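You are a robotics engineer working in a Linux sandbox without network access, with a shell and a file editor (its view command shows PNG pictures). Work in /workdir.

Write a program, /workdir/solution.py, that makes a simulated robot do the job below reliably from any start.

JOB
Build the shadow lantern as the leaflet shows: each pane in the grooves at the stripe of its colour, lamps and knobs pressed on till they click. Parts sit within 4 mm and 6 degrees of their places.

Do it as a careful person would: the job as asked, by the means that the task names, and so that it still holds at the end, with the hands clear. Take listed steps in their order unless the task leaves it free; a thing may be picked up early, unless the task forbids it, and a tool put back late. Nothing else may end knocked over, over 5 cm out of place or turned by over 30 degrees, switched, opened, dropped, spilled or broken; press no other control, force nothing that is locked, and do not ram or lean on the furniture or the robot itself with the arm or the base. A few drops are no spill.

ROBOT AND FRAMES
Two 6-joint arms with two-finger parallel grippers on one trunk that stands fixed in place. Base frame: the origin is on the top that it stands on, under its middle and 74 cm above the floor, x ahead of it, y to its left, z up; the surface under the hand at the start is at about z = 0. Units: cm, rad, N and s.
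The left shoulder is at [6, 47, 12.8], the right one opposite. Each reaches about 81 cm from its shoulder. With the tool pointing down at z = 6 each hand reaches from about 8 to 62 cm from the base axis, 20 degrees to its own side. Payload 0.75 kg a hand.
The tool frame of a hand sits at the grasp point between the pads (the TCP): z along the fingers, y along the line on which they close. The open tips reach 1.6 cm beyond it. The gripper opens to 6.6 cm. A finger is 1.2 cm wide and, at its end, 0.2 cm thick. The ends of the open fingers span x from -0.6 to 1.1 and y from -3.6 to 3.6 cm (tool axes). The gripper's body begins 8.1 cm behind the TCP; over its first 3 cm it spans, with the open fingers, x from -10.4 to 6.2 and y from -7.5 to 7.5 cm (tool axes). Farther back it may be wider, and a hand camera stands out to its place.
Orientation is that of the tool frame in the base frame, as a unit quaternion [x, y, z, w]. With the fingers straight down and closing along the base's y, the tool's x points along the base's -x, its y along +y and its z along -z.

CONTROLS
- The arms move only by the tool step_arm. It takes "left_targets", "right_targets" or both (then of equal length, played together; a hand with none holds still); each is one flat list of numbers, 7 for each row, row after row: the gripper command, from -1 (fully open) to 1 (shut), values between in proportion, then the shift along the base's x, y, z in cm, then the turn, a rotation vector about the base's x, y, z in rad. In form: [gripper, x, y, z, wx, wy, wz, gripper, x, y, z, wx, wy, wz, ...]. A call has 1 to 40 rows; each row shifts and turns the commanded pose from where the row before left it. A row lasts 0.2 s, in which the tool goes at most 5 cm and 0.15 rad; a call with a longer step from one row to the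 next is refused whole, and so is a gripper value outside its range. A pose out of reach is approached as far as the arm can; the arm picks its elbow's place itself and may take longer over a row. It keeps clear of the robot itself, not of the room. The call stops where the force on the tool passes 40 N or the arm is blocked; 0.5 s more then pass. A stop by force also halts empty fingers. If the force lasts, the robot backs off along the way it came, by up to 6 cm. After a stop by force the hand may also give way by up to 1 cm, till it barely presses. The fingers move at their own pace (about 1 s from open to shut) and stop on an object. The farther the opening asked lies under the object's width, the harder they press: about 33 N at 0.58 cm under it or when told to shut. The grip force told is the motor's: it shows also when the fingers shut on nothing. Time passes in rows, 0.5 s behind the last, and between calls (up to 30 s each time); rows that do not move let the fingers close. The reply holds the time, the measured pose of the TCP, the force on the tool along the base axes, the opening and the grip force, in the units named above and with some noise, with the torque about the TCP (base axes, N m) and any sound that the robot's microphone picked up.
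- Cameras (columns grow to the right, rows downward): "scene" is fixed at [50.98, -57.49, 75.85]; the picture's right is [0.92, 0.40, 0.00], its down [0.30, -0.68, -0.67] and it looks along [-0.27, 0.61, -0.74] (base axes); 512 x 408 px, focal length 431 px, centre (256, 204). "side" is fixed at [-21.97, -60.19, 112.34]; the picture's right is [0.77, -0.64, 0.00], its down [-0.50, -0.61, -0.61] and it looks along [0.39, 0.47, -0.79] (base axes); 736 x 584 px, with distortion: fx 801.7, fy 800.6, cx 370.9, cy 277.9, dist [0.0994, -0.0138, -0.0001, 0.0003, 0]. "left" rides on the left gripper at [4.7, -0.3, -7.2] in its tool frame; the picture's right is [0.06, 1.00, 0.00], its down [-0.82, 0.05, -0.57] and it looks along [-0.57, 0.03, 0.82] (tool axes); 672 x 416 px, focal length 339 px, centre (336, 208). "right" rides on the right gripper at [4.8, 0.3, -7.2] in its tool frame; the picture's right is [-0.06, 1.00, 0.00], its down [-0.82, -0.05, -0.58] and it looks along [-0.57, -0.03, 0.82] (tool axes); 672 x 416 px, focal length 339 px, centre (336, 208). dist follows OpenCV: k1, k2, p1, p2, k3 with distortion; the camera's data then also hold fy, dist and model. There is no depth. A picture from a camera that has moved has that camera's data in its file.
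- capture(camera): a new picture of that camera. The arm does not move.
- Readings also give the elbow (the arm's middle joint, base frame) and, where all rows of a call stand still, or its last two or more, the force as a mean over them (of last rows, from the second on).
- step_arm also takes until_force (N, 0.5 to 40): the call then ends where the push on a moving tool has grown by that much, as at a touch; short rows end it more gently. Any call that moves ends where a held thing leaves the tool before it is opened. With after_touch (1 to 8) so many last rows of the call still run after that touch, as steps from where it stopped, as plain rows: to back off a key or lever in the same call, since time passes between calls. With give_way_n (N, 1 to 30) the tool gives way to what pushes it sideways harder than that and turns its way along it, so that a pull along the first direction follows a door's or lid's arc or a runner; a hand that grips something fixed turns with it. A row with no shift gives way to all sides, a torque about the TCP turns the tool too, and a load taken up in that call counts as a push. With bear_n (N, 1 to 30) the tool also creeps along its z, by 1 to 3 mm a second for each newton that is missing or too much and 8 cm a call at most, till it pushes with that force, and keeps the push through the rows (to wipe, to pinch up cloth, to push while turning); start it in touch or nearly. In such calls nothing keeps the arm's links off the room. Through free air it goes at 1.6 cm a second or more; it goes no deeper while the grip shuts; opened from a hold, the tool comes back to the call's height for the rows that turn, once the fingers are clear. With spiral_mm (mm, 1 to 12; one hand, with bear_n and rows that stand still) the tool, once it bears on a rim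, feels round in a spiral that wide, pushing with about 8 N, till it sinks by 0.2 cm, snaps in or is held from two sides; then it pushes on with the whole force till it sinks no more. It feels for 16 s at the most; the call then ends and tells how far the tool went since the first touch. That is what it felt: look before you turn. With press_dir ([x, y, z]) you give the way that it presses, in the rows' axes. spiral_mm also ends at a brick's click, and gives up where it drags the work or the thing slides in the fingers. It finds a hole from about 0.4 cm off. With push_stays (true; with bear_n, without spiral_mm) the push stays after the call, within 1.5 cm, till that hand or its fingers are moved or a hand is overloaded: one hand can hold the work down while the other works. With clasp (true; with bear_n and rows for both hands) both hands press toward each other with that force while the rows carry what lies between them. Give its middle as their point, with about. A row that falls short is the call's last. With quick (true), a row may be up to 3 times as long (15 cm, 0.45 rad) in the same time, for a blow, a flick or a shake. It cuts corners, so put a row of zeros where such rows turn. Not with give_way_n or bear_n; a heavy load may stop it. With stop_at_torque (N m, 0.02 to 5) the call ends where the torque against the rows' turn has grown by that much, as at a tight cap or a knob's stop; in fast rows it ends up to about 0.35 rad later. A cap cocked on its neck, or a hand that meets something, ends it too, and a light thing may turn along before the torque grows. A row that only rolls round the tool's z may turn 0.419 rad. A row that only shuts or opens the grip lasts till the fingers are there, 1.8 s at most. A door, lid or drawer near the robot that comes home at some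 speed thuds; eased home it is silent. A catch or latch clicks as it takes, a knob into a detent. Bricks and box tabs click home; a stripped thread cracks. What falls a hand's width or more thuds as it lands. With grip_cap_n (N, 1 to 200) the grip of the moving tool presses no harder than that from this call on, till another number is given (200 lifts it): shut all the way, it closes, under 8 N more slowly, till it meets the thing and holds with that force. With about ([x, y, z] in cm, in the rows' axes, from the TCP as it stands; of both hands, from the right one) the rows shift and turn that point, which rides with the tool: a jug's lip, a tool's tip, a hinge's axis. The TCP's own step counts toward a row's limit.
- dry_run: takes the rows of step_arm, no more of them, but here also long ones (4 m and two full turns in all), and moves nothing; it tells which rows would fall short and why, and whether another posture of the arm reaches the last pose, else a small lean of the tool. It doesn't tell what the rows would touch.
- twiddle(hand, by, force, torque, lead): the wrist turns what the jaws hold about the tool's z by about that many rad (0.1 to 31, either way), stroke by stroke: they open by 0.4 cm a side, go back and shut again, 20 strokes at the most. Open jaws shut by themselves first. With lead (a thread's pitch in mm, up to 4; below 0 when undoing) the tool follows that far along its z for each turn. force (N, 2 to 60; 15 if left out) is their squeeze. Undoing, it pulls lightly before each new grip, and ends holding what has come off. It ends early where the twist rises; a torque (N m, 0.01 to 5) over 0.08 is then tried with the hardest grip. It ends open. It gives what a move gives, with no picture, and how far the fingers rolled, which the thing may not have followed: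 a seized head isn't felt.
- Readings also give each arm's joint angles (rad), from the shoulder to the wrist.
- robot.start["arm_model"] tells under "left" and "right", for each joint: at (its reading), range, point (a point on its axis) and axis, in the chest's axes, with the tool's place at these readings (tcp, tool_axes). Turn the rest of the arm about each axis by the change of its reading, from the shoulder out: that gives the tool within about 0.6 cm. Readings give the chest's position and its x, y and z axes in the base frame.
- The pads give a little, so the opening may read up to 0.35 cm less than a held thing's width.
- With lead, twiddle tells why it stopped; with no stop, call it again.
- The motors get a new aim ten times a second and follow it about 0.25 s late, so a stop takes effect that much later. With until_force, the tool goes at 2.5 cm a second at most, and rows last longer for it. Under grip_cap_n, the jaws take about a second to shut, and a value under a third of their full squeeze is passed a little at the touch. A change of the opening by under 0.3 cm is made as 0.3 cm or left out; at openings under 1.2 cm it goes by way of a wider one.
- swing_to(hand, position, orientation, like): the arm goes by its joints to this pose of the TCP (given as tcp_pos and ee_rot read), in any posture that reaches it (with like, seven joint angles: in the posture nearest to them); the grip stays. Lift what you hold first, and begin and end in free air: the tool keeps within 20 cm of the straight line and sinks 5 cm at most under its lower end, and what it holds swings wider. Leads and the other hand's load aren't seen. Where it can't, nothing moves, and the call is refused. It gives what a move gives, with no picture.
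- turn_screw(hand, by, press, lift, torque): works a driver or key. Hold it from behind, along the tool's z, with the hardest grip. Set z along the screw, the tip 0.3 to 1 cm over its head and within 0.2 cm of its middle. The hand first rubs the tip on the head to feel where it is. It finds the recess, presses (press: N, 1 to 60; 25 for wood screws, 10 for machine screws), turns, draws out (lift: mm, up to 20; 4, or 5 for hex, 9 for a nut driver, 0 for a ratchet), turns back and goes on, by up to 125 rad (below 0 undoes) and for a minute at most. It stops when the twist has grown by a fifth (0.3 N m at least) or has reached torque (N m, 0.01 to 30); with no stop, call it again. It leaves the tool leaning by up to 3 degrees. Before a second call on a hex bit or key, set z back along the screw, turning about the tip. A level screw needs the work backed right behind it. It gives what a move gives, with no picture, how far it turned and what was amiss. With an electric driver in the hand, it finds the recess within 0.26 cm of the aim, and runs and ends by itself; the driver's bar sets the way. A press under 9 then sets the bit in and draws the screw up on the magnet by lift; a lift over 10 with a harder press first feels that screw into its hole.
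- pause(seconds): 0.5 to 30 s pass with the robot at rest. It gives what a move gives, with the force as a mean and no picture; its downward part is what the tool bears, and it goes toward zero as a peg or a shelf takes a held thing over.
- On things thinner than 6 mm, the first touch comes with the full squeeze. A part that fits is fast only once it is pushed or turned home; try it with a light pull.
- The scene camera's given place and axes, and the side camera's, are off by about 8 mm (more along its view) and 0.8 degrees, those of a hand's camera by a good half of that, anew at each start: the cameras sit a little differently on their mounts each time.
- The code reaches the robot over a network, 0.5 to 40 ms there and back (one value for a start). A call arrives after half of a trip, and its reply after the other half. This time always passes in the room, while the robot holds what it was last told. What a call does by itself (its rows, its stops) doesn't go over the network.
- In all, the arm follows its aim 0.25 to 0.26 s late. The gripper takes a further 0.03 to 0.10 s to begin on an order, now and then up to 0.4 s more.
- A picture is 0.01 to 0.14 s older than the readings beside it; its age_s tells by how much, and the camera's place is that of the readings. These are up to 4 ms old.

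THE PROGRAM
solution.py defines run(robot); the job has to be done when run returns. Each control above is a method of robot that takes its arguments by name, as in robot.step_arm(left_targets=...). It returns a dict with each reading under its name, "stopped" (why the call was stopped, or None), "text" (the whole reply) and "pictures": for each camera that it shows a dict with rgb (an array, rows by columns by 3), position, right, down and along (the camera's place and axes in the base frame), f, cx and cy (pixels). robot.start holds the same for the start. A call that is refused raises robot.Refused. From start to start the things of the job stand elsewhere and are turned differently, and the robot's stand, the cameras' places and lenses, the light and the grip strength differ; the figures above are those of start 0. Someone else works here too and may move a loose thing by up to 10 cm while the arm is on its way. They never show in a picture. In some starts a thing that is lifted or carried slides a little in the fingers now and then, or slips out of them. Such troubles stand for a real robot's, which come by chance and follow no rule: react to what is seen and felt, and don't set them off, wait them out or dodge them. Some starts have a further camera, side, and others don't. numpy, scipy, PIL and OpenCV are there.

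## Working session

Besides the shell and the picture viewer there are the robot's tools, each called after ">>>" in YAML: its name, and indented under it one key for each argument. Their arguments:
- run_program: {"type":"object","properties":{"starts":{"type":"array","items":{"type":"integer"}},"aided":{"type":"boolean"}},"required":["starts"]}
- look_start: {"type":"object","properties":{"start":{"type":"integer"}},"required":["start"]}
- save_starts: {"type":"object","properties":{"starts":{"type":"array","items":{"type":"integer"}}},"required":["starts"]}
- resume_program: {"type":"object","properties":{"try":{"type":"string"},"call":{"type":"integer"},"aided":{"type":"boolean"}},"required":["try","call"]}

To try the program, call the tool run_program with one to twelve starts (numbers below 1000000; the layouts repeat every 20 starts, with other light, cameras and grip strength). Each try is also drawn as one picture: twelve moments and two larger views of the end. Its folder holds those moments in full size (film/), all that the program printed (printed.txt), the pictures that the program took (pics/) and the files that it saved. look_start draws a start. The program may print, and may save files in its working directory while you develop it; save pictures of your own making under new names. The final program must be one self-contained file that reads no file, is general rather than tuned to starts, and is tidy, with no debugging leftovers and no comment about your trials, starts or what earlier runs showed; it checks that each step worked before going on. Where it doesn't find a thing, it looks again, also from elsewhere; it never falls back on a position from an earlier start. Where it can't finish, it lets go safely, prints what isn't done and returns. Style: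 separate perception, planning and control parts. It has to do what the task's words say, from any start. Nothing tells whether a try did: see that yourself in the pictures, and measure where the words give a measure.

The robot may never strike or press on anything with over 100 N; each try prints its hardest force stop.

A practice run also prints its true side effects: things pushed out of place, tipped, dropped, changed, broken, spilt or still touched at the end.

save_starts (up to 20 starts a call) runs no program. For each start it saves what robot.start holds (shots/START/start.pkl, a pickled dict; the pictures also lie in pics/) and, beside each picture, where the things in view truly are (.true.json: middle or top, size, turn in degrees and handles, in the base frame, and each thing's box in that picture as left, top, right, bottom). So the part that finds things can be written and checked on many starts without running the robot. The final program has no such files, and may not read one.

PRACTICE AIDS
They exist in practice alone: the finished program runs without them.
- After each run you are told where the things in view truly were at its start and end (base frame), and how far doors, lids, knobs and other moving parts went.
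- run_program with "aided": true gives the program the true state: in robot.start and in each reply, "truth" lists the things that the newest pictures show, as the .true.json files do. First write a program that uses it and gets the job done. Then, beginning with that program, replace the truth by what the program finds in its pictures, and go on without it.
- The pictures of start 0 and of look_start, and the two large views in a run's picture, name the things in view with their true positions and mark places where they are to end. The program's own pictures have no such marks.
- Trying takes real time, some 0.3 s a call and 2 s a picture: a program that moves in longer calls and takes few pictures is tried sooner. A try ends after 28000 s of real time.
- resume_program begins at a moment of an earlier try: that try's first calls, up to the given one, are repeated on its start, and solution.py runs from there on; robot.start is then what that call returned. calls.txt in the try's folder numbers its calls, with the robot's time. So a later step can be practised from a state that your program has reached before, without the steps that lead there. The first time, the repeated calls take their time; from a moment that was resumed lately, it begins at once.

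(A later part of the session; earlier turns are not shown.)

```bash
cd /workdir; cat src/a_geometry.py src/b_shapes.py src/c_parts.py
```

```text
import copy
import heapq
import itertools
from dataclasses import dataclass, replace
from functools import lru_cache, partial

import cv2
import numpy as np
from scipy.spatial import ConvexHull
from scipy.spatial.transform import Rotation

# ======================================================================================
# Geometry: rigid transforms are 4 x 4 matrices; lengths are in cm, angles in rad
# ======================================================================================

DEG = np.pi / 180
UP = np.array([0.0, 0.0, 1.0])


def rot(vector):
    return cv2.Rodrigues(np.asarray(vector, float))[0]


def rot_z(angle):
    c, s = np.cos(angle), np.sin(angle)
    return np.array([[c, -s, 0], [s, c, 0], [0, 0, 1]])


def rot_y(angle):
    c, s = np.cos(angle), np.sin(angle)
    return np.array([[c, 0, s], [0, 1, 0], [-s, 0, c]])


def rotvec(R):
    return Rotation.from_matrix(R).as_rotvec()


def rigid(R=None, p=(0, 0, 0)):
    T = np.eye(4)
    T[:3, :3] = np.eye(3) if R is None else R
    T[:3, 3] = p
    return T


def upright(x=0.0, y=0.0, z=0.0, yaw=0.0):
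    return rigid(rot_z(yaw), (x, y, z))


def inverse(T):
    return rigid(T[:3, :3].T, -T[:3, :3].T @ T[:3, 3])


def apply(T, points):
    return np.asarray(points, float) @ T[:3, :3].T + T[:3, 3]


def nudged(T, twist):
    """T shifted and turned in its own axes."""
    return T @ rigid(rot(twist[3:]), twist[:3])


def twist_between(A, B):
    """The twist that takes A to B, in A's axes."""
    D = inverse(A) @ B
    return np.r_[D[:3, 3], rotvec(D[:3, :3])]


def shifted(T, shift):
    """T shifted in its parent's axes."""
    return rigid(None, shift) @ T


def yaw_of(T):
    return np.arctan2(T[1, 0] - T[0, 1], T[0, 0] + T[1, 1])


def lean_of(T):
    return np.arccos(np.clip(T[2, 2], -1, 1))


def wrapped(angle, period=2 * np.pi):
    return (angle + period / 2) % period - period / 2


def unit(v):
    v = np.asarray(v, float)
    return v / (np.linalg.norm(v, axis=-1, keepdims=True) + 1e-12)


def heading(azimuth):
    return np.array([np.cos(azimuth), np.sin(azimuth), 0.0])


def adjoint(T):
    """Turns a twist in T's own axes into the same motion in its parent's."""
    R, (x, y, z) = T[:3, :3], T[:3, 3]
    return np.block([[R, np.array([[0, -z, y], [z, 0, -x], [-y, x, 0]]) @ R], [np.zeros((3, 3)), R]])


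class Solid:
    """The convex hull of up to 24 points."""

    def __init__(self, points):
        hull = ConvexHull(np.array(points, float))
        self.corners = hull.points[hull.vertices]
        self.planes = hull.equations[np.unique(hull.equations.round(5), axis=0, return_index=True)[1]]
        on = np.abs(self.corners @ self.planes[:, :3].T + self.planes[:, 3]) < 1e-4
        ends = np.argwhere(np.triu(on.astype(int) @ on.T >= 2, 1))
        edges = self.corners[ends[:, 0]] - self.corners[ends[:, 1]]
        self.edges = self._distinct(edges[np.argsort(-np.linalg.norm(edges, axis=1))], 5)
        self.normals = self._distinct(self.planes[:, :3], 9)

    @staticmethod
    def _distinct(ways, count):
        ways = unit(ways)
        return np.resize(ways[~np.triu(np.abs(ways @ ways.T) > 0.999, 1).any(0)], (count, 3))


class Hull:
    """Several solids, stacked for distance queries."""

    def __init__(self, corners, normals, edges):
        self.corners, self.normals, self.edges = corners, normals, edges
        self.low, self.high = corners.min(1), corners.max(1)

    @classmethod
    def of(cls, solids):
        return cls(np.array([np.resize(s.corners, (24, 3)) for s in solids]),
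                   np.array([s.normals for s in solids]), np.array([s.edges for s in solids]))

    @classmethod
    def joined(cls, hulls):
        return cls(*(np.concatenate([getattr(h, name) for h in hulls]) for name in ("corners", "normals", "edges")))

    def at(self, T):
        return Hull(apply(T, self.corners), self.normals @ T[:3, :3].T, self.edges @ T[:3, :3].T)

    def distance(self, other, limit):
        """The gap to another hull by separating axes; gaps over the limit read as the limit."""
        apart = np.maximum(self.low[:, None] - other.high, other.low - self.high[:, None])
        i, j = np.nonzero(apart.max(2) < limit)
        if not len(i):
            return limit
        skew = np.cross(self.edges[i][:, :, None], other.edges[j][:, None]).reshape(len(i), -1, 3)
        axes = np.concatenate([self.normals[i], other.normals[j], unit(skew + 1e-9)], 1).transpose(0, 2, 1)
        a, b = self.corners[i] @ axes, other.corners[j] @ axes
        gaps = np.maximum(a.min(1) - b.max(1), b.min(1) - a.max(1)).max(1)
        return min(limit, np.maximum(gaps, np.linalg.norm(apart[i, j].clip(0), axis=1) - 9 * (gaps < 0)).min())




# ======================================================================================
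# Perception 1: shapes, as sampled edges and convex solids
# ======================================================================================

# How the inner side of an edge differs from the outer one: weights on log R, G, B, and on any change at all.
ANY, BRIGHT, DARK, RED, YELLOW, WARM, GOLD = range(7)
CONTRASTS = np.array([[0, 0, 0, 2], [1.4, 0.9, 0, 0], [-1.4, -0.9, 0, 0], [3, -3, 0, 0], [1, 2, -3, 0],
                      [3, 0, -3, 0], [1, 2, -3, 0.7]], np.float32)
EDGE_STEP = 0.2


class Shape:
    """Edges that show in pictures, and convex solids that hide what lies behind them."""

    def __init__(self, glossy=False):
        self.glossy, self.scale = glossy, np.ones(3)
        self.rows, self.cones, self.solids = [], [], []

    def _edge(self, at, along, inward, face_a, face_b, kind, length):
        columns = [np.broadcast_to(np.asarray(c, float), np.shape(at)) for c in (at, along, inward, face_a, face_b)]
        self.rows.append(np.c_[np.hstack(columns), np.full(len(at), kind), np.full(len(at), length / len(at))])

    def line(self, a, b, face_a, face_b, kind, inward=None, step=EDGE_STEP):
        """An edge between two faces, seen where it is an outline; with one face, a marking."""
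        a, b = np.array(a, float), np.array(b, float)
        length = np.linalg.norm(b - a)
        count = max(2, round(length / step))
        trim = min(0.1 / length, 0.2)
        at = a + np.linspace(trim, 1 - trim, count)[:, None] * (b - a)
        inward = -np.add(face_a, face_b) if inward is None else inward
        self._edge(at, unit(b - a), inward, face_a, face_b, kind, length)

    def patch(self, corners, face, kind, step=EDGE_STEP):
        corners = np.array(corners, float)
        for a, b in zip(corners, np.roll(corners, -1, 0)):
            self.line(a, b, face, face, kind, corners.mean(0) - (a + b) / 2, step)

    def flat_patch(self, x, y, z, half_x, half_y, kind):
        self.patch([(x + i * half_x, y + j * half_y, z) for i, j in ((1, 1), (-1, 1), (-1, -1), (1, -1))], UP, kind)

    def ring(self, x, y, z, radius, face_a, face_b, kind, inward=None):
        """A level circle; its faces are given as (outward, upward) normals."""
        count = int(np.clip(round(radius * 6) * 6, 18, 90))
        angle = np.arange(count) * 2 * np.pi / count
        out = np.c_[np.cos(angle), np.sin(angle), 0 * angle]
        a, b = (face[0] * out + face[1] * UP for face in (face_a, face_b))
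        if inward is None:
            inward = -out if np.allclose(face_a, face_b) else -(a + b)
        self._edge((x, y, z) + radius * out, np.cross(UP, out), inward, a, b, kind, 2 * np.pi * radius)

    def spot(self, x, y, z, radius, kind):
        self.ring(x, y, z, radius, (0, 1), (0, 1), kind)

    def band(self, low, high, radius, kind):
        for z, inward in ((low, UP), (high, -UP)):
            self.ring(0, 0, z, radius, (1, 0), (1, 0), kind, inward)

    def solid(self, points):
        self.solids.append(Solid(points))

    def box(self, low, high, kind=None, opaque=True, step=EDGE_STEP):
        ends = np.array([low, high], float)
        if opaque:
            self.solid(list(itertools.product(*ends.T)))
        if kind is None:
            return
        for axis, i, j in itertools.product(range(3), (0, 1), (0, 1)):
            u, v = (axis + 1) % 3, (axis + 2) % 3
            a = ends[0].copy()
            a[u], a[v] = ends[i, u], ends[j, v]
            b = a.copy()
            b[axis] = ends[1, axis]
            self.line(a, b, np.eye(3)[u] * (2 * i - 1), np.eye(3)[v] * (2 * j - 1), kind, step=step)

    def turned(self, profile, kind, x=0.0, y=0.0, opaque=True):
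        """A convex body of revolution with flat ends; the profile lists (radius, z) upward."""
        profile = np.array(profile, float)
        slopes = np.diff(profile, axis=0)
        faces = [(0, -1), *unit(np.c_[slopes[:, 1], -slopes[:, 0]]), (0, 1)]
        if kind is not None:
            for (radius, z), below, above in zip(profile, faces, faces[1:]):
                self.ring(x, y, z, radius, below, above, kind)
            self.cones += [(x, y, a, b, face, kind) for a, b, face in zip(profile, profile[1:], faces[1:])]
        if opaque:
            around = [1.04 * heading(k * np.pi / 4) for k in range(8)]
            self.solid([(x, y, z) + radius * way for radius, z in profile for way in around])

    def done(self):
        self.rows = np.vstack(self.rows) if self.rows else np.zeros((0, 17))
        self.corners = np.vstack([solid.corners for solid in self.solids])
        self.hull = Hull.of(self.solids)
        return self

    @classmethod
    def joined(cls, placed):
        """One shape made of others, each upright in its place."""
        whole = cls()
        for shape, T in placed:
            ways = shape.rows[:, 3:15].reshape(-1, 3) @ T[:3, :3].T
            whole.rows.append(np.c_[apply(T, shape.rows[:, :3]), ways.reshape(-1, 12), shape.rows[:, 15:]])
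            whole.cones += [(*apply(T, (x, y, 0))[:2], a + (0, T[2, 3]), b + (0, T[2, 3]), *rest)
                            for x, y, a, b, *rest in shape.cones]
            whole.solids += [Solid(apply(T, solid.corners)) for solid in shape.solids]
        return whole.done()

    def outline(self, eye):
        """Rows of (point, tangent, inward, kind, length) and whether each faces the eye."""
        rows, eye = self.rows, eye / self.scale
        sight = unit(eye - rows[:, :3])
        a, b = (rows[:, 9:12] * sight).sum(1), (rows[:, 12:15] * sight).sum(1)
        marking = (rows[:, 9:12] == rows[:, 12:15]).all(1)
        grazing = 0.2 if self.glossy else 0.03
        parts = [rows[:, [0, 1, 2, 3, 4, 5, 6, 7, 8, 15, 16]]]
        shown = [np.where(marking, a > 0.12, (np.minimum(a, b) < 0) & (np.maximum(a, b) > grazing))]
        for x, y, low, high, face, kind in self.cones:
            to_eye = eye - (x, y, low[1])
            cosine = (face[0] * low[0] - face[1] * to_eye[2]) / (face[0] * np.hypot(*to_eye[:2]) + 1e-9)
            length = np.linalg.norm(high - low)
            count = max(2, round(length / EDGE_STEP))
            radius, z = (low + ((np.arange(count) + 0.5) / count)[:, None] * (high - low)).T
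            for side in (1, -1):
                out = heading(np.arctan2(to_eye[1], to_eye[0]) + side * np.arccos(np.clip(cosine, -1, 1)))
                at = (x, y, 0) + np.outer(radius, out) + np.outer(z, UP)
                rest = np.r_[unit(at[-1] - at[0]), -out, kind, length / count]
                parts.append(np.c_[at, np.tile(rest, (count, 1))])
                shown.append(np.full(count, abs(cosine) < 0.95))
        return np.vstack(parts) * np.r_[self.scale, np.ones(8)], np.concatenate(shown)

    def squashed(self, share):
        """The shape pressed along its y to that share of its width."""
        shape = copy.copy(self)
        shape.scale = np.array([1 + D["sx"] * (1 - share), share, 1])
        return shape


# ======================================================================================
# Perception 2: the kit and the gripper
# ======================================================================================

D = dict(k0=0.66, kz0=0.58, kz1=1.02, kz2=1.7, k3=0.58, kz3=2.08, kz4=2.42, h=2.4, b0=0.18, s0=5.600, s1=6.760, sl=3.650, c=4.910, w=0.920, px=1.760, bz=2.78, br=0.730, pz=3.800, pr=0.290, pt=0.200, hr=0.600, lr=0.725, lz=1.34, lb=0.69, lz2=2.55, lr3=0.57, lz3=2.76, wr=2.81, wh=1.02, wb=0.700, wo=0.270, whh=1.000, dr=2.92, dh=6.400, db=0.800, dt=7.000, do=0.3, d1=0.42, d2=5.61, dw=0.38, sx=0.2, sg=0.12, sr=0.600, sz=10.56, sp=0.25, st0=12.68, sp1=0.15, st=12.85, ow=0.877, oz=12.680, og=0.225, op=0.300, opz=14.520, ot=14.850, otr=0.100, aw=4.35, ah=10.72, at=0.145, ay=2.43, az=3.755, ad=1.08, ar=0.81, sc=0.3, fw=6.060, fi=3.900, fh=0.780, fr=0.355, fc=4.900, kr=0.74, kz=0.41, kb=0.850, kc=1.200, rx=9.000, ry=5.400, rz=2.600, qx=1.610, qy=9.770, qz=2.400, bw=1.390, bh=2.450, tx0=-15.000, tx1=15.000, ty0=-12.500, ty1=12.500, tz=1.200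)


def base_shape(D=D):
    shape = Shape(glossy=True)
    h = D["h"]
    shape.box((-7, -7, D["b0"]), (7, 7, h), DARK, step=0.3)
    for s in (1, -1):
        shape.flat_patch(s * (D["s0"] + D["s1"]) / 2, 0, h, (D["s1"] - D["s0"]) / 2, D["sl"], YELLOW)
        shape.flat_patch(0, s * (D["s0"] + D["s1"]) / 2, h, D["sl"], (D["s1"] - D["s0"]) / 2, RED)
        for t in (1, -1):
            shape.flat_patch(s * D["c"], t * D["c"], h, D["w"], D["w"], DARK)
        shape.turned([(D["br"], h), (D["br"], D["bz"])], BRIGHT, s * D["px"])
        shape.turned([(D["pr"], D["bz"]), (D["pr"], D["pz"])], None, s * D["px"])
    shape.spot(0, 0, h, D["hr"], DARK)
    return shape.done()


def lamp_shape(D=D):
    shape = Shape()
    shape.turned([(D["lr"], 0), (D["lb"], D["lz2"]), (D["lr3"], D["lz3"])], BRIGHT)
    shape.ring(0, 0, D["lz"], D["lr"], (1, 0), (1, 0), YELLOW, UP)
    return shape.done()


def wheel_shape(D=D):
    shape = Shape()
    shape.turned([(D["wr"], 0), (D["wr"], D["wh"])], YELLOW)
    shape.spot(0, 0, D["wh"], D["wb"], ANY)
    return shape.done()


def drum_shape(D=D):
    shape = Shape()
    shape.turned([(D["dr"], 0), (D["dr"], D["dh"])], ANY)
    shape.band(D["d1"], D["d1"] + D["dw"], D["dr"], RED)
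    shape.band(D["d2"], D["d2"] + D["dw"], D["dr"], RED)
    shape.turned([(D["db"], D["dh"]), (D["db"], D["dt"])], ANY)
    shape.spot(0, 0, D["dt"], D["do"], DARK)
    return shape.done()


def spindle_shape(D=D):
    shape = Shape()
    shape.turned([(D["sr"] - 0.12, 0), (D["sr"], 0.12), (D["sr"], D["sz"])], ANY)
    shape.turned([(D["sp"], D["sz"]), (D["sp"], D["st0"]), (D["sp1"], D["st"])], ANY)
    return shape.done()


def post_shape(D=D):
    shape = Shape(glossy=True)
    w = D["ow"]
    shape.box((-w, -w, 0), (w, w, D["oz"]), RED)
    for k, side in itertools.product(range(4), (1, -1)):
        out, across = heading(k * np.pi / 2), side * heading((k + 1) * np.pi / 2)
        foot = w * out + D["og"] * across
        shape.line(foot + 1.9 * UP, foot + D["oz"] * UP, out - 0.0 * across, out - 0.0 * across, BRIGHT, across, 0.4)
    shape.turned([(D["op"], D["oz"]), (D["op"], D["opz"]), (D["otr"], D["ot"])], ANY)
    return shape.done()


def pane_shape(kind, print_kind, D=D):
    shape = Shape()
    shape.box((-D["at"], -D["aw"], 0), (D["at"], D["aw"], D["ah"]), kind)
    blossoms = [(0, 0, 1, 30)] + [(y * D["ay"], z * D["az"], D["sc"], 15) for y, z in itertools.product((1, -1), repeat=2)]
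    for (y, z, scale, count), side in itertools.product(blossoms, (1, -1)):
        angle = np.arange(count) * 2 * np.pi / count
        off = wrapped(angle, 2 * np.pi / 5)
        radius = scale * (D["ad"] * np.cos(off) + np.sqrt(D["ar"] ** 2 - (D["ad"] * np.sin(off)) ** 2))
        outline = np.c_[0 * angle, radius * np.sin(angle), radius * np.cos(angle)] + (side * D["at"], y, z + D["ah"] / 2)
        shape.patch(outline, (side, 0, 0), print_kind)
    return shape.done()


def frame_shape(D=D):
    shape = Shape(glossy=True)
    w, i, h = D["fw"], D["fi"], D["fh"]
    shape.box((-w, -w, 0), (w, w, h), RED, opaque=False)
    for k in range(4):
        R = rot_z(k * np.pi / 2)
        out = R[:, 0]
        shape.solid([R @ p for p in itertools.product((i, w), (-w, w), (0, h))])
        shape.line(R @ (i, -i, h), R @ (i, i, h), UP, -out, RED)
        shape.line(R @ (i, -i, 0), R @ (i, i, 0), -UP, -out, RED)
        shape.spot(*R @ (D["fc"], D["fc"], h), D["fr"], DARK)
    return shape.done()


def knob_shape(D=D):
    shape = Shape()
    shape.turned([(D["kr"], 0), (D["kr"], D["kz"])], GOLD)
    shape.turned([(D["k0"], D["kz0"]), (D["kb"], D["kz1"]), (D["kb"], D["kz2"]), (D["k3"], D["kz3"]), (0.1, D["kz4"])], GOLD, opaque=False)
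    shape.turned([(0.78, 0.7), (0.78, 1.8), (0.2, 2.45)], None)
    return shape.done()


def block_shape(x, y, z):
    shape = Shape()
    shape.box((-x, -y, 0), (x, y, z), ANY, step=0.4)
    return shape.done()


def finger_shape(side):
    """A finger in the tool's frame, with its tip's inner face at y = 0."""
    shape = Shape()
    flip = np.array([1, side, 1])
    near, far = np.array([0.92, 0, 1.7]) * flip, np.array([-0.06, 0, 1.7]) * flip
    facing = unit((1, 0, -1.5))
    shape.line(near, far, facing, facing, DARK, -UP + side * np.array([0, 1, 0]), 0.1)
    shape.line(far, (-1.79, 0.476, -2.9) * flip, facing, facing, DARK, (0, side, 0))
    shape.line((0.92, 0.181, 1.7) * flip, (1.444, 1.31, -0.9) * flip, facing, facing, DARK, (0, -side, -1))
    shape.solid(np.array([(0.92, 0, 1.7), (-0.06, 0, 1.7), (0.92, 0.18, 1.7), (-0.06, 0.18, 1.7),
                          (2.12, 0.6, -4.2), (2.12, 2.8, -4.2), (-2.28, 0.6, -4.2), (-2.28, 2.8, -4.2)]) * flip)
    shape.box(*np.sort(np.array([(-2.4, 0.2, -7.4), (2.4, 2.9, -3.9)]) * flip, 0))
    return shape.done()


def boxes_shape(*boxes):
    shape = Shape()
    for low, high in boxes:
        shape.box(low, high)
    return shape.done()


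FINGERS = {side: finger_shape(side) for side in (1, -1)}
PALM = boxes_shape(((-2.2, -7.6, -10), (2.2, 7.6, -7.0)), ((-2.8, -2.9, -22.5), (3.2, 2.9, -10)),
                   ((2, -1.7, -9.8), (6.3, 1.7, -6.6)), ((-10.6, -2.6, -14.5), (-2.8, 2.6, -9.3)))
FOREARM = boxes_shape(((-2.8, -3.2, -33), (2.8, 3.2, 2)))
ELBOW = boxes_shape(((-8, -5.2, -8), (2.5, 5.2, 2.5)))
```

```bash
cd /workdir; cat src/d_fitting.py
```

```text
# ======================================================================================
# Perception 3: one joint belief about all poses, corrected by the edges in pictures
# ======================================================================================

class Pose:
    """A link in a chain of rigid transforms."""

    def __init__(self, T):
        self.T = self.mean = T


def composed(chain):
    T = np.eye(4)
    for pose in chain:
        T = T @ pose.T
    return T


def spread(shift, rise, lean, turn):
    """Standard deviations for a pose whose z is upright: cm, cm, degrees, degrees."""
    return np.array([shift, shift, rise, lean * DEG, lean * DEG, turn * DEG])


class Belief:
    """The uncertain poses, with the joint covariance of their twists."""

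    def __init__(self):
        self.poses, self.cov = [], np.zeros((0, 0))

    def _span(self, pose):
        return 6 * self.poses.index(pose) + np.arange(6)

    def add(self, T, deviations):
        self.poses.append(Pose(T))
        self.cov = np.pad(self.cov, (0, 6))
        self.loosen(self.poses[-1], deviations)
        return self.poses[-1]

    def drop(self, pose):
        if pose in self.poses:
            span = self._span(pose)
            self.cov = np.delete(np.delete(self.cov, span, 0), span, 1)
            self.poses.remove(pose)

    def loosen(self, pose, deviations):
        span = self._span(pose)
        self.cov[span, span] += np.square(deviations)

    def sensitivity(self, viewer, chain):
        """How a chain's end moves against a viewer's, in its own axes, with all the twists."""
        result = np.zeros((6, len(self.cov)))
        from_world = inverse(composed(chain))
        for poses, sign in ((chain, 1), (viewer, -1)):
            T = from_world
            for pose in poses:
                T = T @ pose.T
                if pose in self.poses:
                    result[:, self._span(pose)] += sign * adjoint(T)
        return result

    def try_out(self, twists):
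        for pose, twist in zip(self.poses, np.reshape(twists, (-1, 6))):
            pose.T = nudged(pose.mean, twist)

    def revert(self):
        for pose in self.poses:
            pose.T = pose.mean

    def accept(self, fit):
        self.try_out(fit.twists)
        self.cov = self.informed(fit.information)
        for pose in self.poses:
            pose.mean = pose.T

    def informed(self, information):
        cov = np.linalg.solve(np.eye(len(self.cov)) + self.cov @ information, self.cov)
        return (cov + cov.T) / 2


class Item:
    """A shape at the end of a chain of poses. It is fitted, or it only hides others."""

    def __init__(self, shape, chain, fitted=True, margin=0.1, owner=None):
        self.shape, self.chain, self.fitted, self.margin, self.owner = shape, tuple(chain), fitted, margin, owner

    @property
    def T(self):
        return composed(self.chain)


class Shot:
    """A picture, the chain of poses that leads to its camera, and the items it may show."""

    def __init__(self, picture, chain, items=()):
        self.rgb = None
        if "rgb" in picture:
            self.rgb = np.asarray(picture["rgb"], np.float32)
            self.log = np.log(cv2.GaussianBlur(self.rgb, (0, 0), 1.3) + 14)
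        self.focal, self.centre = picture["f"], np.array([picture["cx"], picture["cy"]]) - 0.5
        self.size = 2 * self.centre + 1
        self.chain, self.items = tuple(chain), list(items)
        self.freeze()

    def freeze(self):
        """Notes where the camera and the items are by the present poses."""
        self.T = composed(self.chain)
        self.placed = {item: inverse(self.T) @ item.T for item in self.items}

    def pixels(self, seen):
        return seen[..., :2] / np.maximum(seen[..., 2:], 1e-3) * self.focal + self.centre

    def project(self, points):
        return self.pixels(apply(inverse(self.T), points))

    def inside(self, pixels, border=3):
        return ((pixels > border) & (pixels < self.size - 1 - border)).all(-1)

    def hidden(self, seen, owner=None):
        """Which of these points, in the camera's frame, lie behind some item."""
        result, ways = np.zeros(len(seen), bool), unit(seen)
        for item, T in self.placed.items():
            low, high = item.shape.hull.low.min(0), item.shape.hull.high.max(0)
            middle, bound = apply(T, (low + high) / 2), np.linalg.norm(high - low) / 2 + item.margin
            near = np.flatnonzero(~result & (middle @ middle - (ways @ middle) ** 2 < bound ** 2))
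            rays, eye = seen[near] @ T[:3, :3], -T[:3, 3] @ T[:3, :3]
            for solid in item.shape.solids if len(near) else ():
                planes = solid.planes
                room = (-0.05 if item is owner else item.margin) - planes[:, 3] - planes[:, :3] @ eye
                speed = rays @ planes[:, :3].T + 1e-12
                when = room / speed
                enter = np.where(speed < 0, when, 0).max(1)
                result[near[enter < np.where(speed > 0, when, 1).min(1).clip(max=1)]] = True
        return result


def sample(image, points):
    points = np.asarray(points, np.float32)
    return cv2.remap(image, points[..., 0], points[..., 1], cv2.INTER_LINEAR, borderMode=cv2.BORDER_REPLICATE)


class Contour:
    """The visible edge points of one item in one shot, and where the picture has them."""

    BIAS = np.array([0.35, 0.15, 0.15])  # px, common to all points: across the edges, rightward, downward

    def __init__(self, shot, item, gap=3.5, framed=True):
        self.shot, self.item = shot, item
        T = shot.placed[item]
        rows, shown = item.shape.outline(inverse(T)[:3, 3])
        seen = apply(T, rows[:, :3])
        pixel = shot.pixels(seen)
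        along, inward = (shot.pixels(seen + 0.01 * rows[:, k:k + 3] @ T[:3, :3].T) - pixel for k in (3, 6))
        length = np.linalg.norm(along, axis=1) * 100 * rows[:, 10]
        index = np.flatnonzero(shown & (seen[:, 2] > 2) & (shot.inside(pixel) | (not framed)))
        index = index[np.diff(np.cumsum(np.minimum(length[index], gap)) // gap, prepend=0) > 0]
        self.index = index = index[~shot.hidden(seen[index], item)]
        self.points, self.kind = rows[index, :3], rows[index, 9].astype(int)
        self.pixel, self.along = pixel[index], unit(along[index])
        normal = self.along[:, ::-1] * (1, -1)
        self.normal = normal * np.sign((normal * inward[index]).sum(1, keepdims=True) + 1e-12)
        self.target, self.quality = self.pixel, np.zeros(len(index))

    def __len__(self):
        return len(self.index)

    def contrast(self, inner, outer):
        """How well the log colours on both sides suit each point's kind, from -1 to 1."""
        change, weights = inner - outer, CONTRASTS[self.kind]
        signed, loose = (change @ weights[:, :3, None])[..., 0], weights[:, 3] > 0
        signed[loose] = np.maximum(signed[loose], weights[loose, 3:] * np.linalg.norm(change[loose], axis=-1))
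        return np.tanh(signed * 1.5)

    def support(self, at, span):
        """The contrast found with the points at these pixels, given as points x trials x 2."""
        normal = span * self.normal[:, None]
        return self.contrast(sample(self.shot.log, at + normal), sample(self.shot.log, at - normal))

    def match(self, reach):
        """Finds the best edge across each point, within about reach pixels."""
        steps = np.arange(-np.ceil(reach) - 4, np.ceil(reach) + 5)
        across = self.pixel[:, None] + steps[:, None] * self.normal[:, None]
        colour = sum(sample(self.shot.rgb, across + k * self.along[:, None]) for k in (-1.5, -0.5, 0.5, 1.5)) / 4
        slope = np.linalg.norm(colour[:, 2:] - colour[:, :-2], axis=2) / 2
        before, peak, after = slope[:, :-2], slope[:, 1:-1], slope[:, 2:]
        log = np.log(colour + 14)
        quality = self.contrast(log[:, 3:-1] + log[:, 4:], log[:, 1:-3] + log[:, :-4]).clip(0)
        quality *= (peak >= before) & (peak > after)
        quality *= np.clip((peak - 2) / 5, 0, 1)
        place = steps[2:-2] + 0.5 * (before - after) / np.minimum(before - 2 * peak + after, -1e-6)
        best = (quality * np.sqrt(peak) * np.exp(-np.minimum((place / reach) ** 2, 30))).argmax(1)
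        rows = np.arange(len(best))
        self.quality = quality[rows, best]
        self.target = self.pixel + (place[rows, best] * (self.quality > 0))[:, None] * self.normal

    def flow(self):
        """The derivatives of the points' pixels by the item's twist."""
        T = self.shot.placed[self.item]
        seen = apply(T, self.points)
        lens = np.zeros((len(seen), 2, 3))
        lens[:, 0, 0] = lens[:, 1, 1] = 1
        lens[:, :, 2] = -seen[:, :2] / seen[:, 2:]
        lens = lens @ T[:3, :3] * (self.shot.focal / seen[:, 2, None, None])
        return np.concatenate([lens, np.cross(self.points[:, None], lens)], 2)

    def misses(self):
        return ((self.target - self.shot.pixels(apply(self.shot.placed[self.item], self.points))) * self.normal).sum(1)

    def evidence(self, weight):
        """The information on the item's twist and the pull on it, less what a bias would explain."""
        slope = np.c_[np.einsum("nj,njk->nk", self.normal, self.flow()), np.ones(len(self)), self.normal]
        both = slope.T @ (weight[:, None] * np.c_[slope, self.misses()])
        both = both[:6] - both[:6, 6:9] @ np.linalg.solve(both[6:, 6:9] + np.diag(self.BIAS ** -2), both[6:])
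        return both[:, :6], both[:, 9]

    def hits(self):
        """For each point, how surely the picture has its edge where the fit puts it."""
        return np.minimum(self.quality * 2, 1) * (np.abs(self.misses()) < 1.4)


def contours_of(shots, gap=3.5):
    for shot in shots:
        shot.freeze()
    found = [Contour(shot, item, gap) for shot in shots for item in shot.items if item.fitted]
    return [contour for contour in found if len(contour) > 3]


class Fit:
    """Finds the twists that lay the items' edges on those in the shots; the belief stays as it is."""

    def __init__(self, belief, shots, reaches=(6, 3.5, 2, 1.5), twists=None):
        self.twists = np.zeros(len(belief.cov)) if twists is None else twists
        belief.try_out(self.twists)
        for reach in reaches:
            self.contours = contours_of(shots)
            links = [belief.sensitivity(c.shot.chain, c.item.chain) for c in self.contours]
            for contour in self.contours:
                contour.match(reach)
            for scale in (reach, reach / 2, max(reach / 3, 0.6)):
                self._step(belief, links, scale)
                for shot in shots:
                    shot.freeze()
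        self.hits = [contour.hits() for contour in self.contours]
        self.score = sum(hits.sum() for hits in self.hits) - self.strain
        belief.revert()

    def _step(self, belief, links, scale):
        count = len(self.twists)
        self.information, pull = np.zeros((count, count)), np.zeros(count)
        for contour, link in zip(self.contours, links):
            weight = contour.quality / (1 + (contour.misses() / scale) ** 2) ** 1.5 / max(scale, 0.8) ** 2
            information, push = contour.evidence(weight)
            self.information += link.T @ information @ link
            pull += link.T @ push
        force = np.linalg.solve(np.eye(count) + self.information @ belief.cov, pull + self.information @ self.twists)
        self.twists = belief.cov @ force
        self.strain = force @ self.twists
        belief.try_out(self.twists)

    def share(self, *owners):
        """The share of these owners' visible edge points that were found, and their count."""
        hits = np.concatenate([[]] + [h for c, h in zip(self.contours, self.hits) if c.item.owner in owners])
        return (hits.mean() if len(hits) else 0.0), len(hits)


def search(belief, shots):
    """Like Fit, but first sweeps the poses over all that the belief allows."""
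    contours = contours_of(shots, gap=8)
    if not contours:
        return Fit(belief, shots, (1.5,))
    values, vectors = np.linalg.eigh(belief.cov)
    root = vectors * np.sqrt(values.clip(0))
    flows = [c.flow() @ (belief.sensitivity(c.shot.chain, c.item.chain) @ root) for c in contours]
    across = np.concatenate([np.einsum("nj,njk->nk", c.normal, flow) for c, flow in zip(contours, flows)])
    _, sizes, ways = np.linalg.svd(across / np.sqrt(len(across)), full_matrices=False)
    sizes, ways = sizes[:4], ways[:4]
    pitch = 2.2
    while np.prod(2 * (3 * sizes // pitch) + 1) > 9000:
        pitch *= 1.1
    grid = [np.arange(-(3 * size // pitch), 3 * size // pitch + 1) * pitch / max(size, 1e-6) for size in sizes]
    trials = np.array(list(itertools.product(*grid)))
    trials = trials[np.linalg.norm(trials, axis=1) < 3.3]
    support = -0.5 * np.square(trials).sum(1)
    for contour, flow in zip(contours, flows):
        at = contour.pixel[:, None] + (flow @ ways.T @ trials.T).transpose(0, 2, 1)
        support += (contour.support(at, max(2, pitch * 0.7)) * contour.shot.inside(at, 0)).sum(0)
    fits = []
    while len(fits) < 3 and np.isfinite(support.max()):
        k = support.argmax()
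        fits.append(Fit(belief, shots, (max(5, pitch * 1.5), 3), root @ (ways.T @ trials[k])))
        taken = np.linalg.norm((trials - trials[k]) * sizes, axis=1) < 2.2 * pitch
        support[taken | (support < 0.7 * support[k])] = -np.inf
    return Fit(belief, shots, (3, 2, 1.5), max(fits, key=lambda fit: fit.score).twists)


def search_from(pose, twists, belief, shots):
    """Like search, but begun anew with one pose moved by each of these twists; the best beginning stays."""
    results = []
    for T in [nudged(pose.mean, twist) for twist in twists]:
        pose.T = pose.mean = T
        results.append((search(belief, shots), T))
    fit, pose.mean = max(results, key=lambda result: result[0].score)
    belief.revert()
    return fit


def search_with_jump(pose, deviations, belief, shots):
    """Like search, but where the shots speak for it, one pose is allowed to have jumped."""
    steady, cov = search(belief, shots), belief.cov.copy()
    belief.loosen(pose, deviations)
    jumped = search(belief, shots)
    print("      jump %.1f %.1f" % (steady.score, jumped.score), end="")  # DBG
    if jumped.score > steady.score + 7:
        return jumped
    belief.cov = cov
    return steady


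def sweep(shots, shape, rest, period, area, pitch):
    """Where in the area a shape may be in its resting pose, by the shots' edges: (x, y, yaw), the best first."""
    reach = np.linalg.norm(apply(rest, shape.corners)[:, :2], axis=1).max()
    yaws = np.linspace(0, period, int(period * reach / pitch / 1.3) + 1, endpoint=False)
    tile = int(8 / pitch)
    xs, ys = (low + pitch * np.arange(-((low - high) // (pitch * tile)) * tile) for low, high in area)
    votes, counts = np.zeros((2, len(xs), len(ys), len(yaws)))
    for shot in shots:
        shot.freeze()
        rows, columns = np.mgrid[0:shot.size[1]:4, 0:shot.size[0]:4]
        rays = np.dstack([(np.dstack([columns, rows]) - shot.centre) / shot.focal, np.ones(rows.shape)])
        clear = ~shot.hidden(rays.reshape(-1, 3) * 14).reshape(rows.shape)
        clear = np.pad(clear[1:-1, 1:-1], 1).astype(np.float32)
        alone = copy.copy(shot)
        for i, j in itertools.product(range(0, len(xs), tile), range(0, len(ys), tile)):
            spots = np.array(list(itertools.product(xs[i:i + tile], ys[j:j + tile], [0])))
            middle = spots.mean(0)
            depth = apply(inverse(shot.T), middle)[2]
            if not 8 < depth < 60 or not shot.inside(shot.project(middle), -(4 + reach / 2) * shot.focal / depth):
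                continue
            shifts = ((spots - middle) @ shot.T[:3, :3]).astype(np.float32)
            for k, yaw in enumerate(yaws):
                item = Item(shape, [Pose(upright(*middle, yaw) @ rest)])
                alone.items = [item]
                alone.freeze()
                contour = Contour(alone, item, max(0.25, reach / 6) * shot.focal / depth, framed=False)
                if len(contour) < 4:
                    continue
                at = shot.pixels(apply(alone.placed[item], contour.points).astype(np.float32)[:, None] + shifts)
                shown = sample(clear, at / 4)
                support = contour.support(at, max(2.0, 0.7 * pitch * shot.focal / depth))
                votes[i:i + tile, j:j + tile, k] += (support * shown).mean(0).reshape(tile, tile)
                counts[i:i + tile, j:j + tile, k] += shown.mean(0).reshape(tile, tile)
    score = votes / (counts + 0.6)
    for _ in range(12):
        i, j, k = np.unravel_index(score.argmax(), score.shape)
        if score[i, j, k] < 0.15:
            return
        yield xs[i], ys[j], yaws[k], score[i, j, k]
        near = np.hypot(*np.meshgrid(xs - xs[i], ys - ys[j], indexing="ij")) < max(1.0, reach / 4)
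        score[near[:, :, None] & (np.abs(wrapped(yaws - yaws[k], period or 1)) < 15 * DEG)] = 0
```

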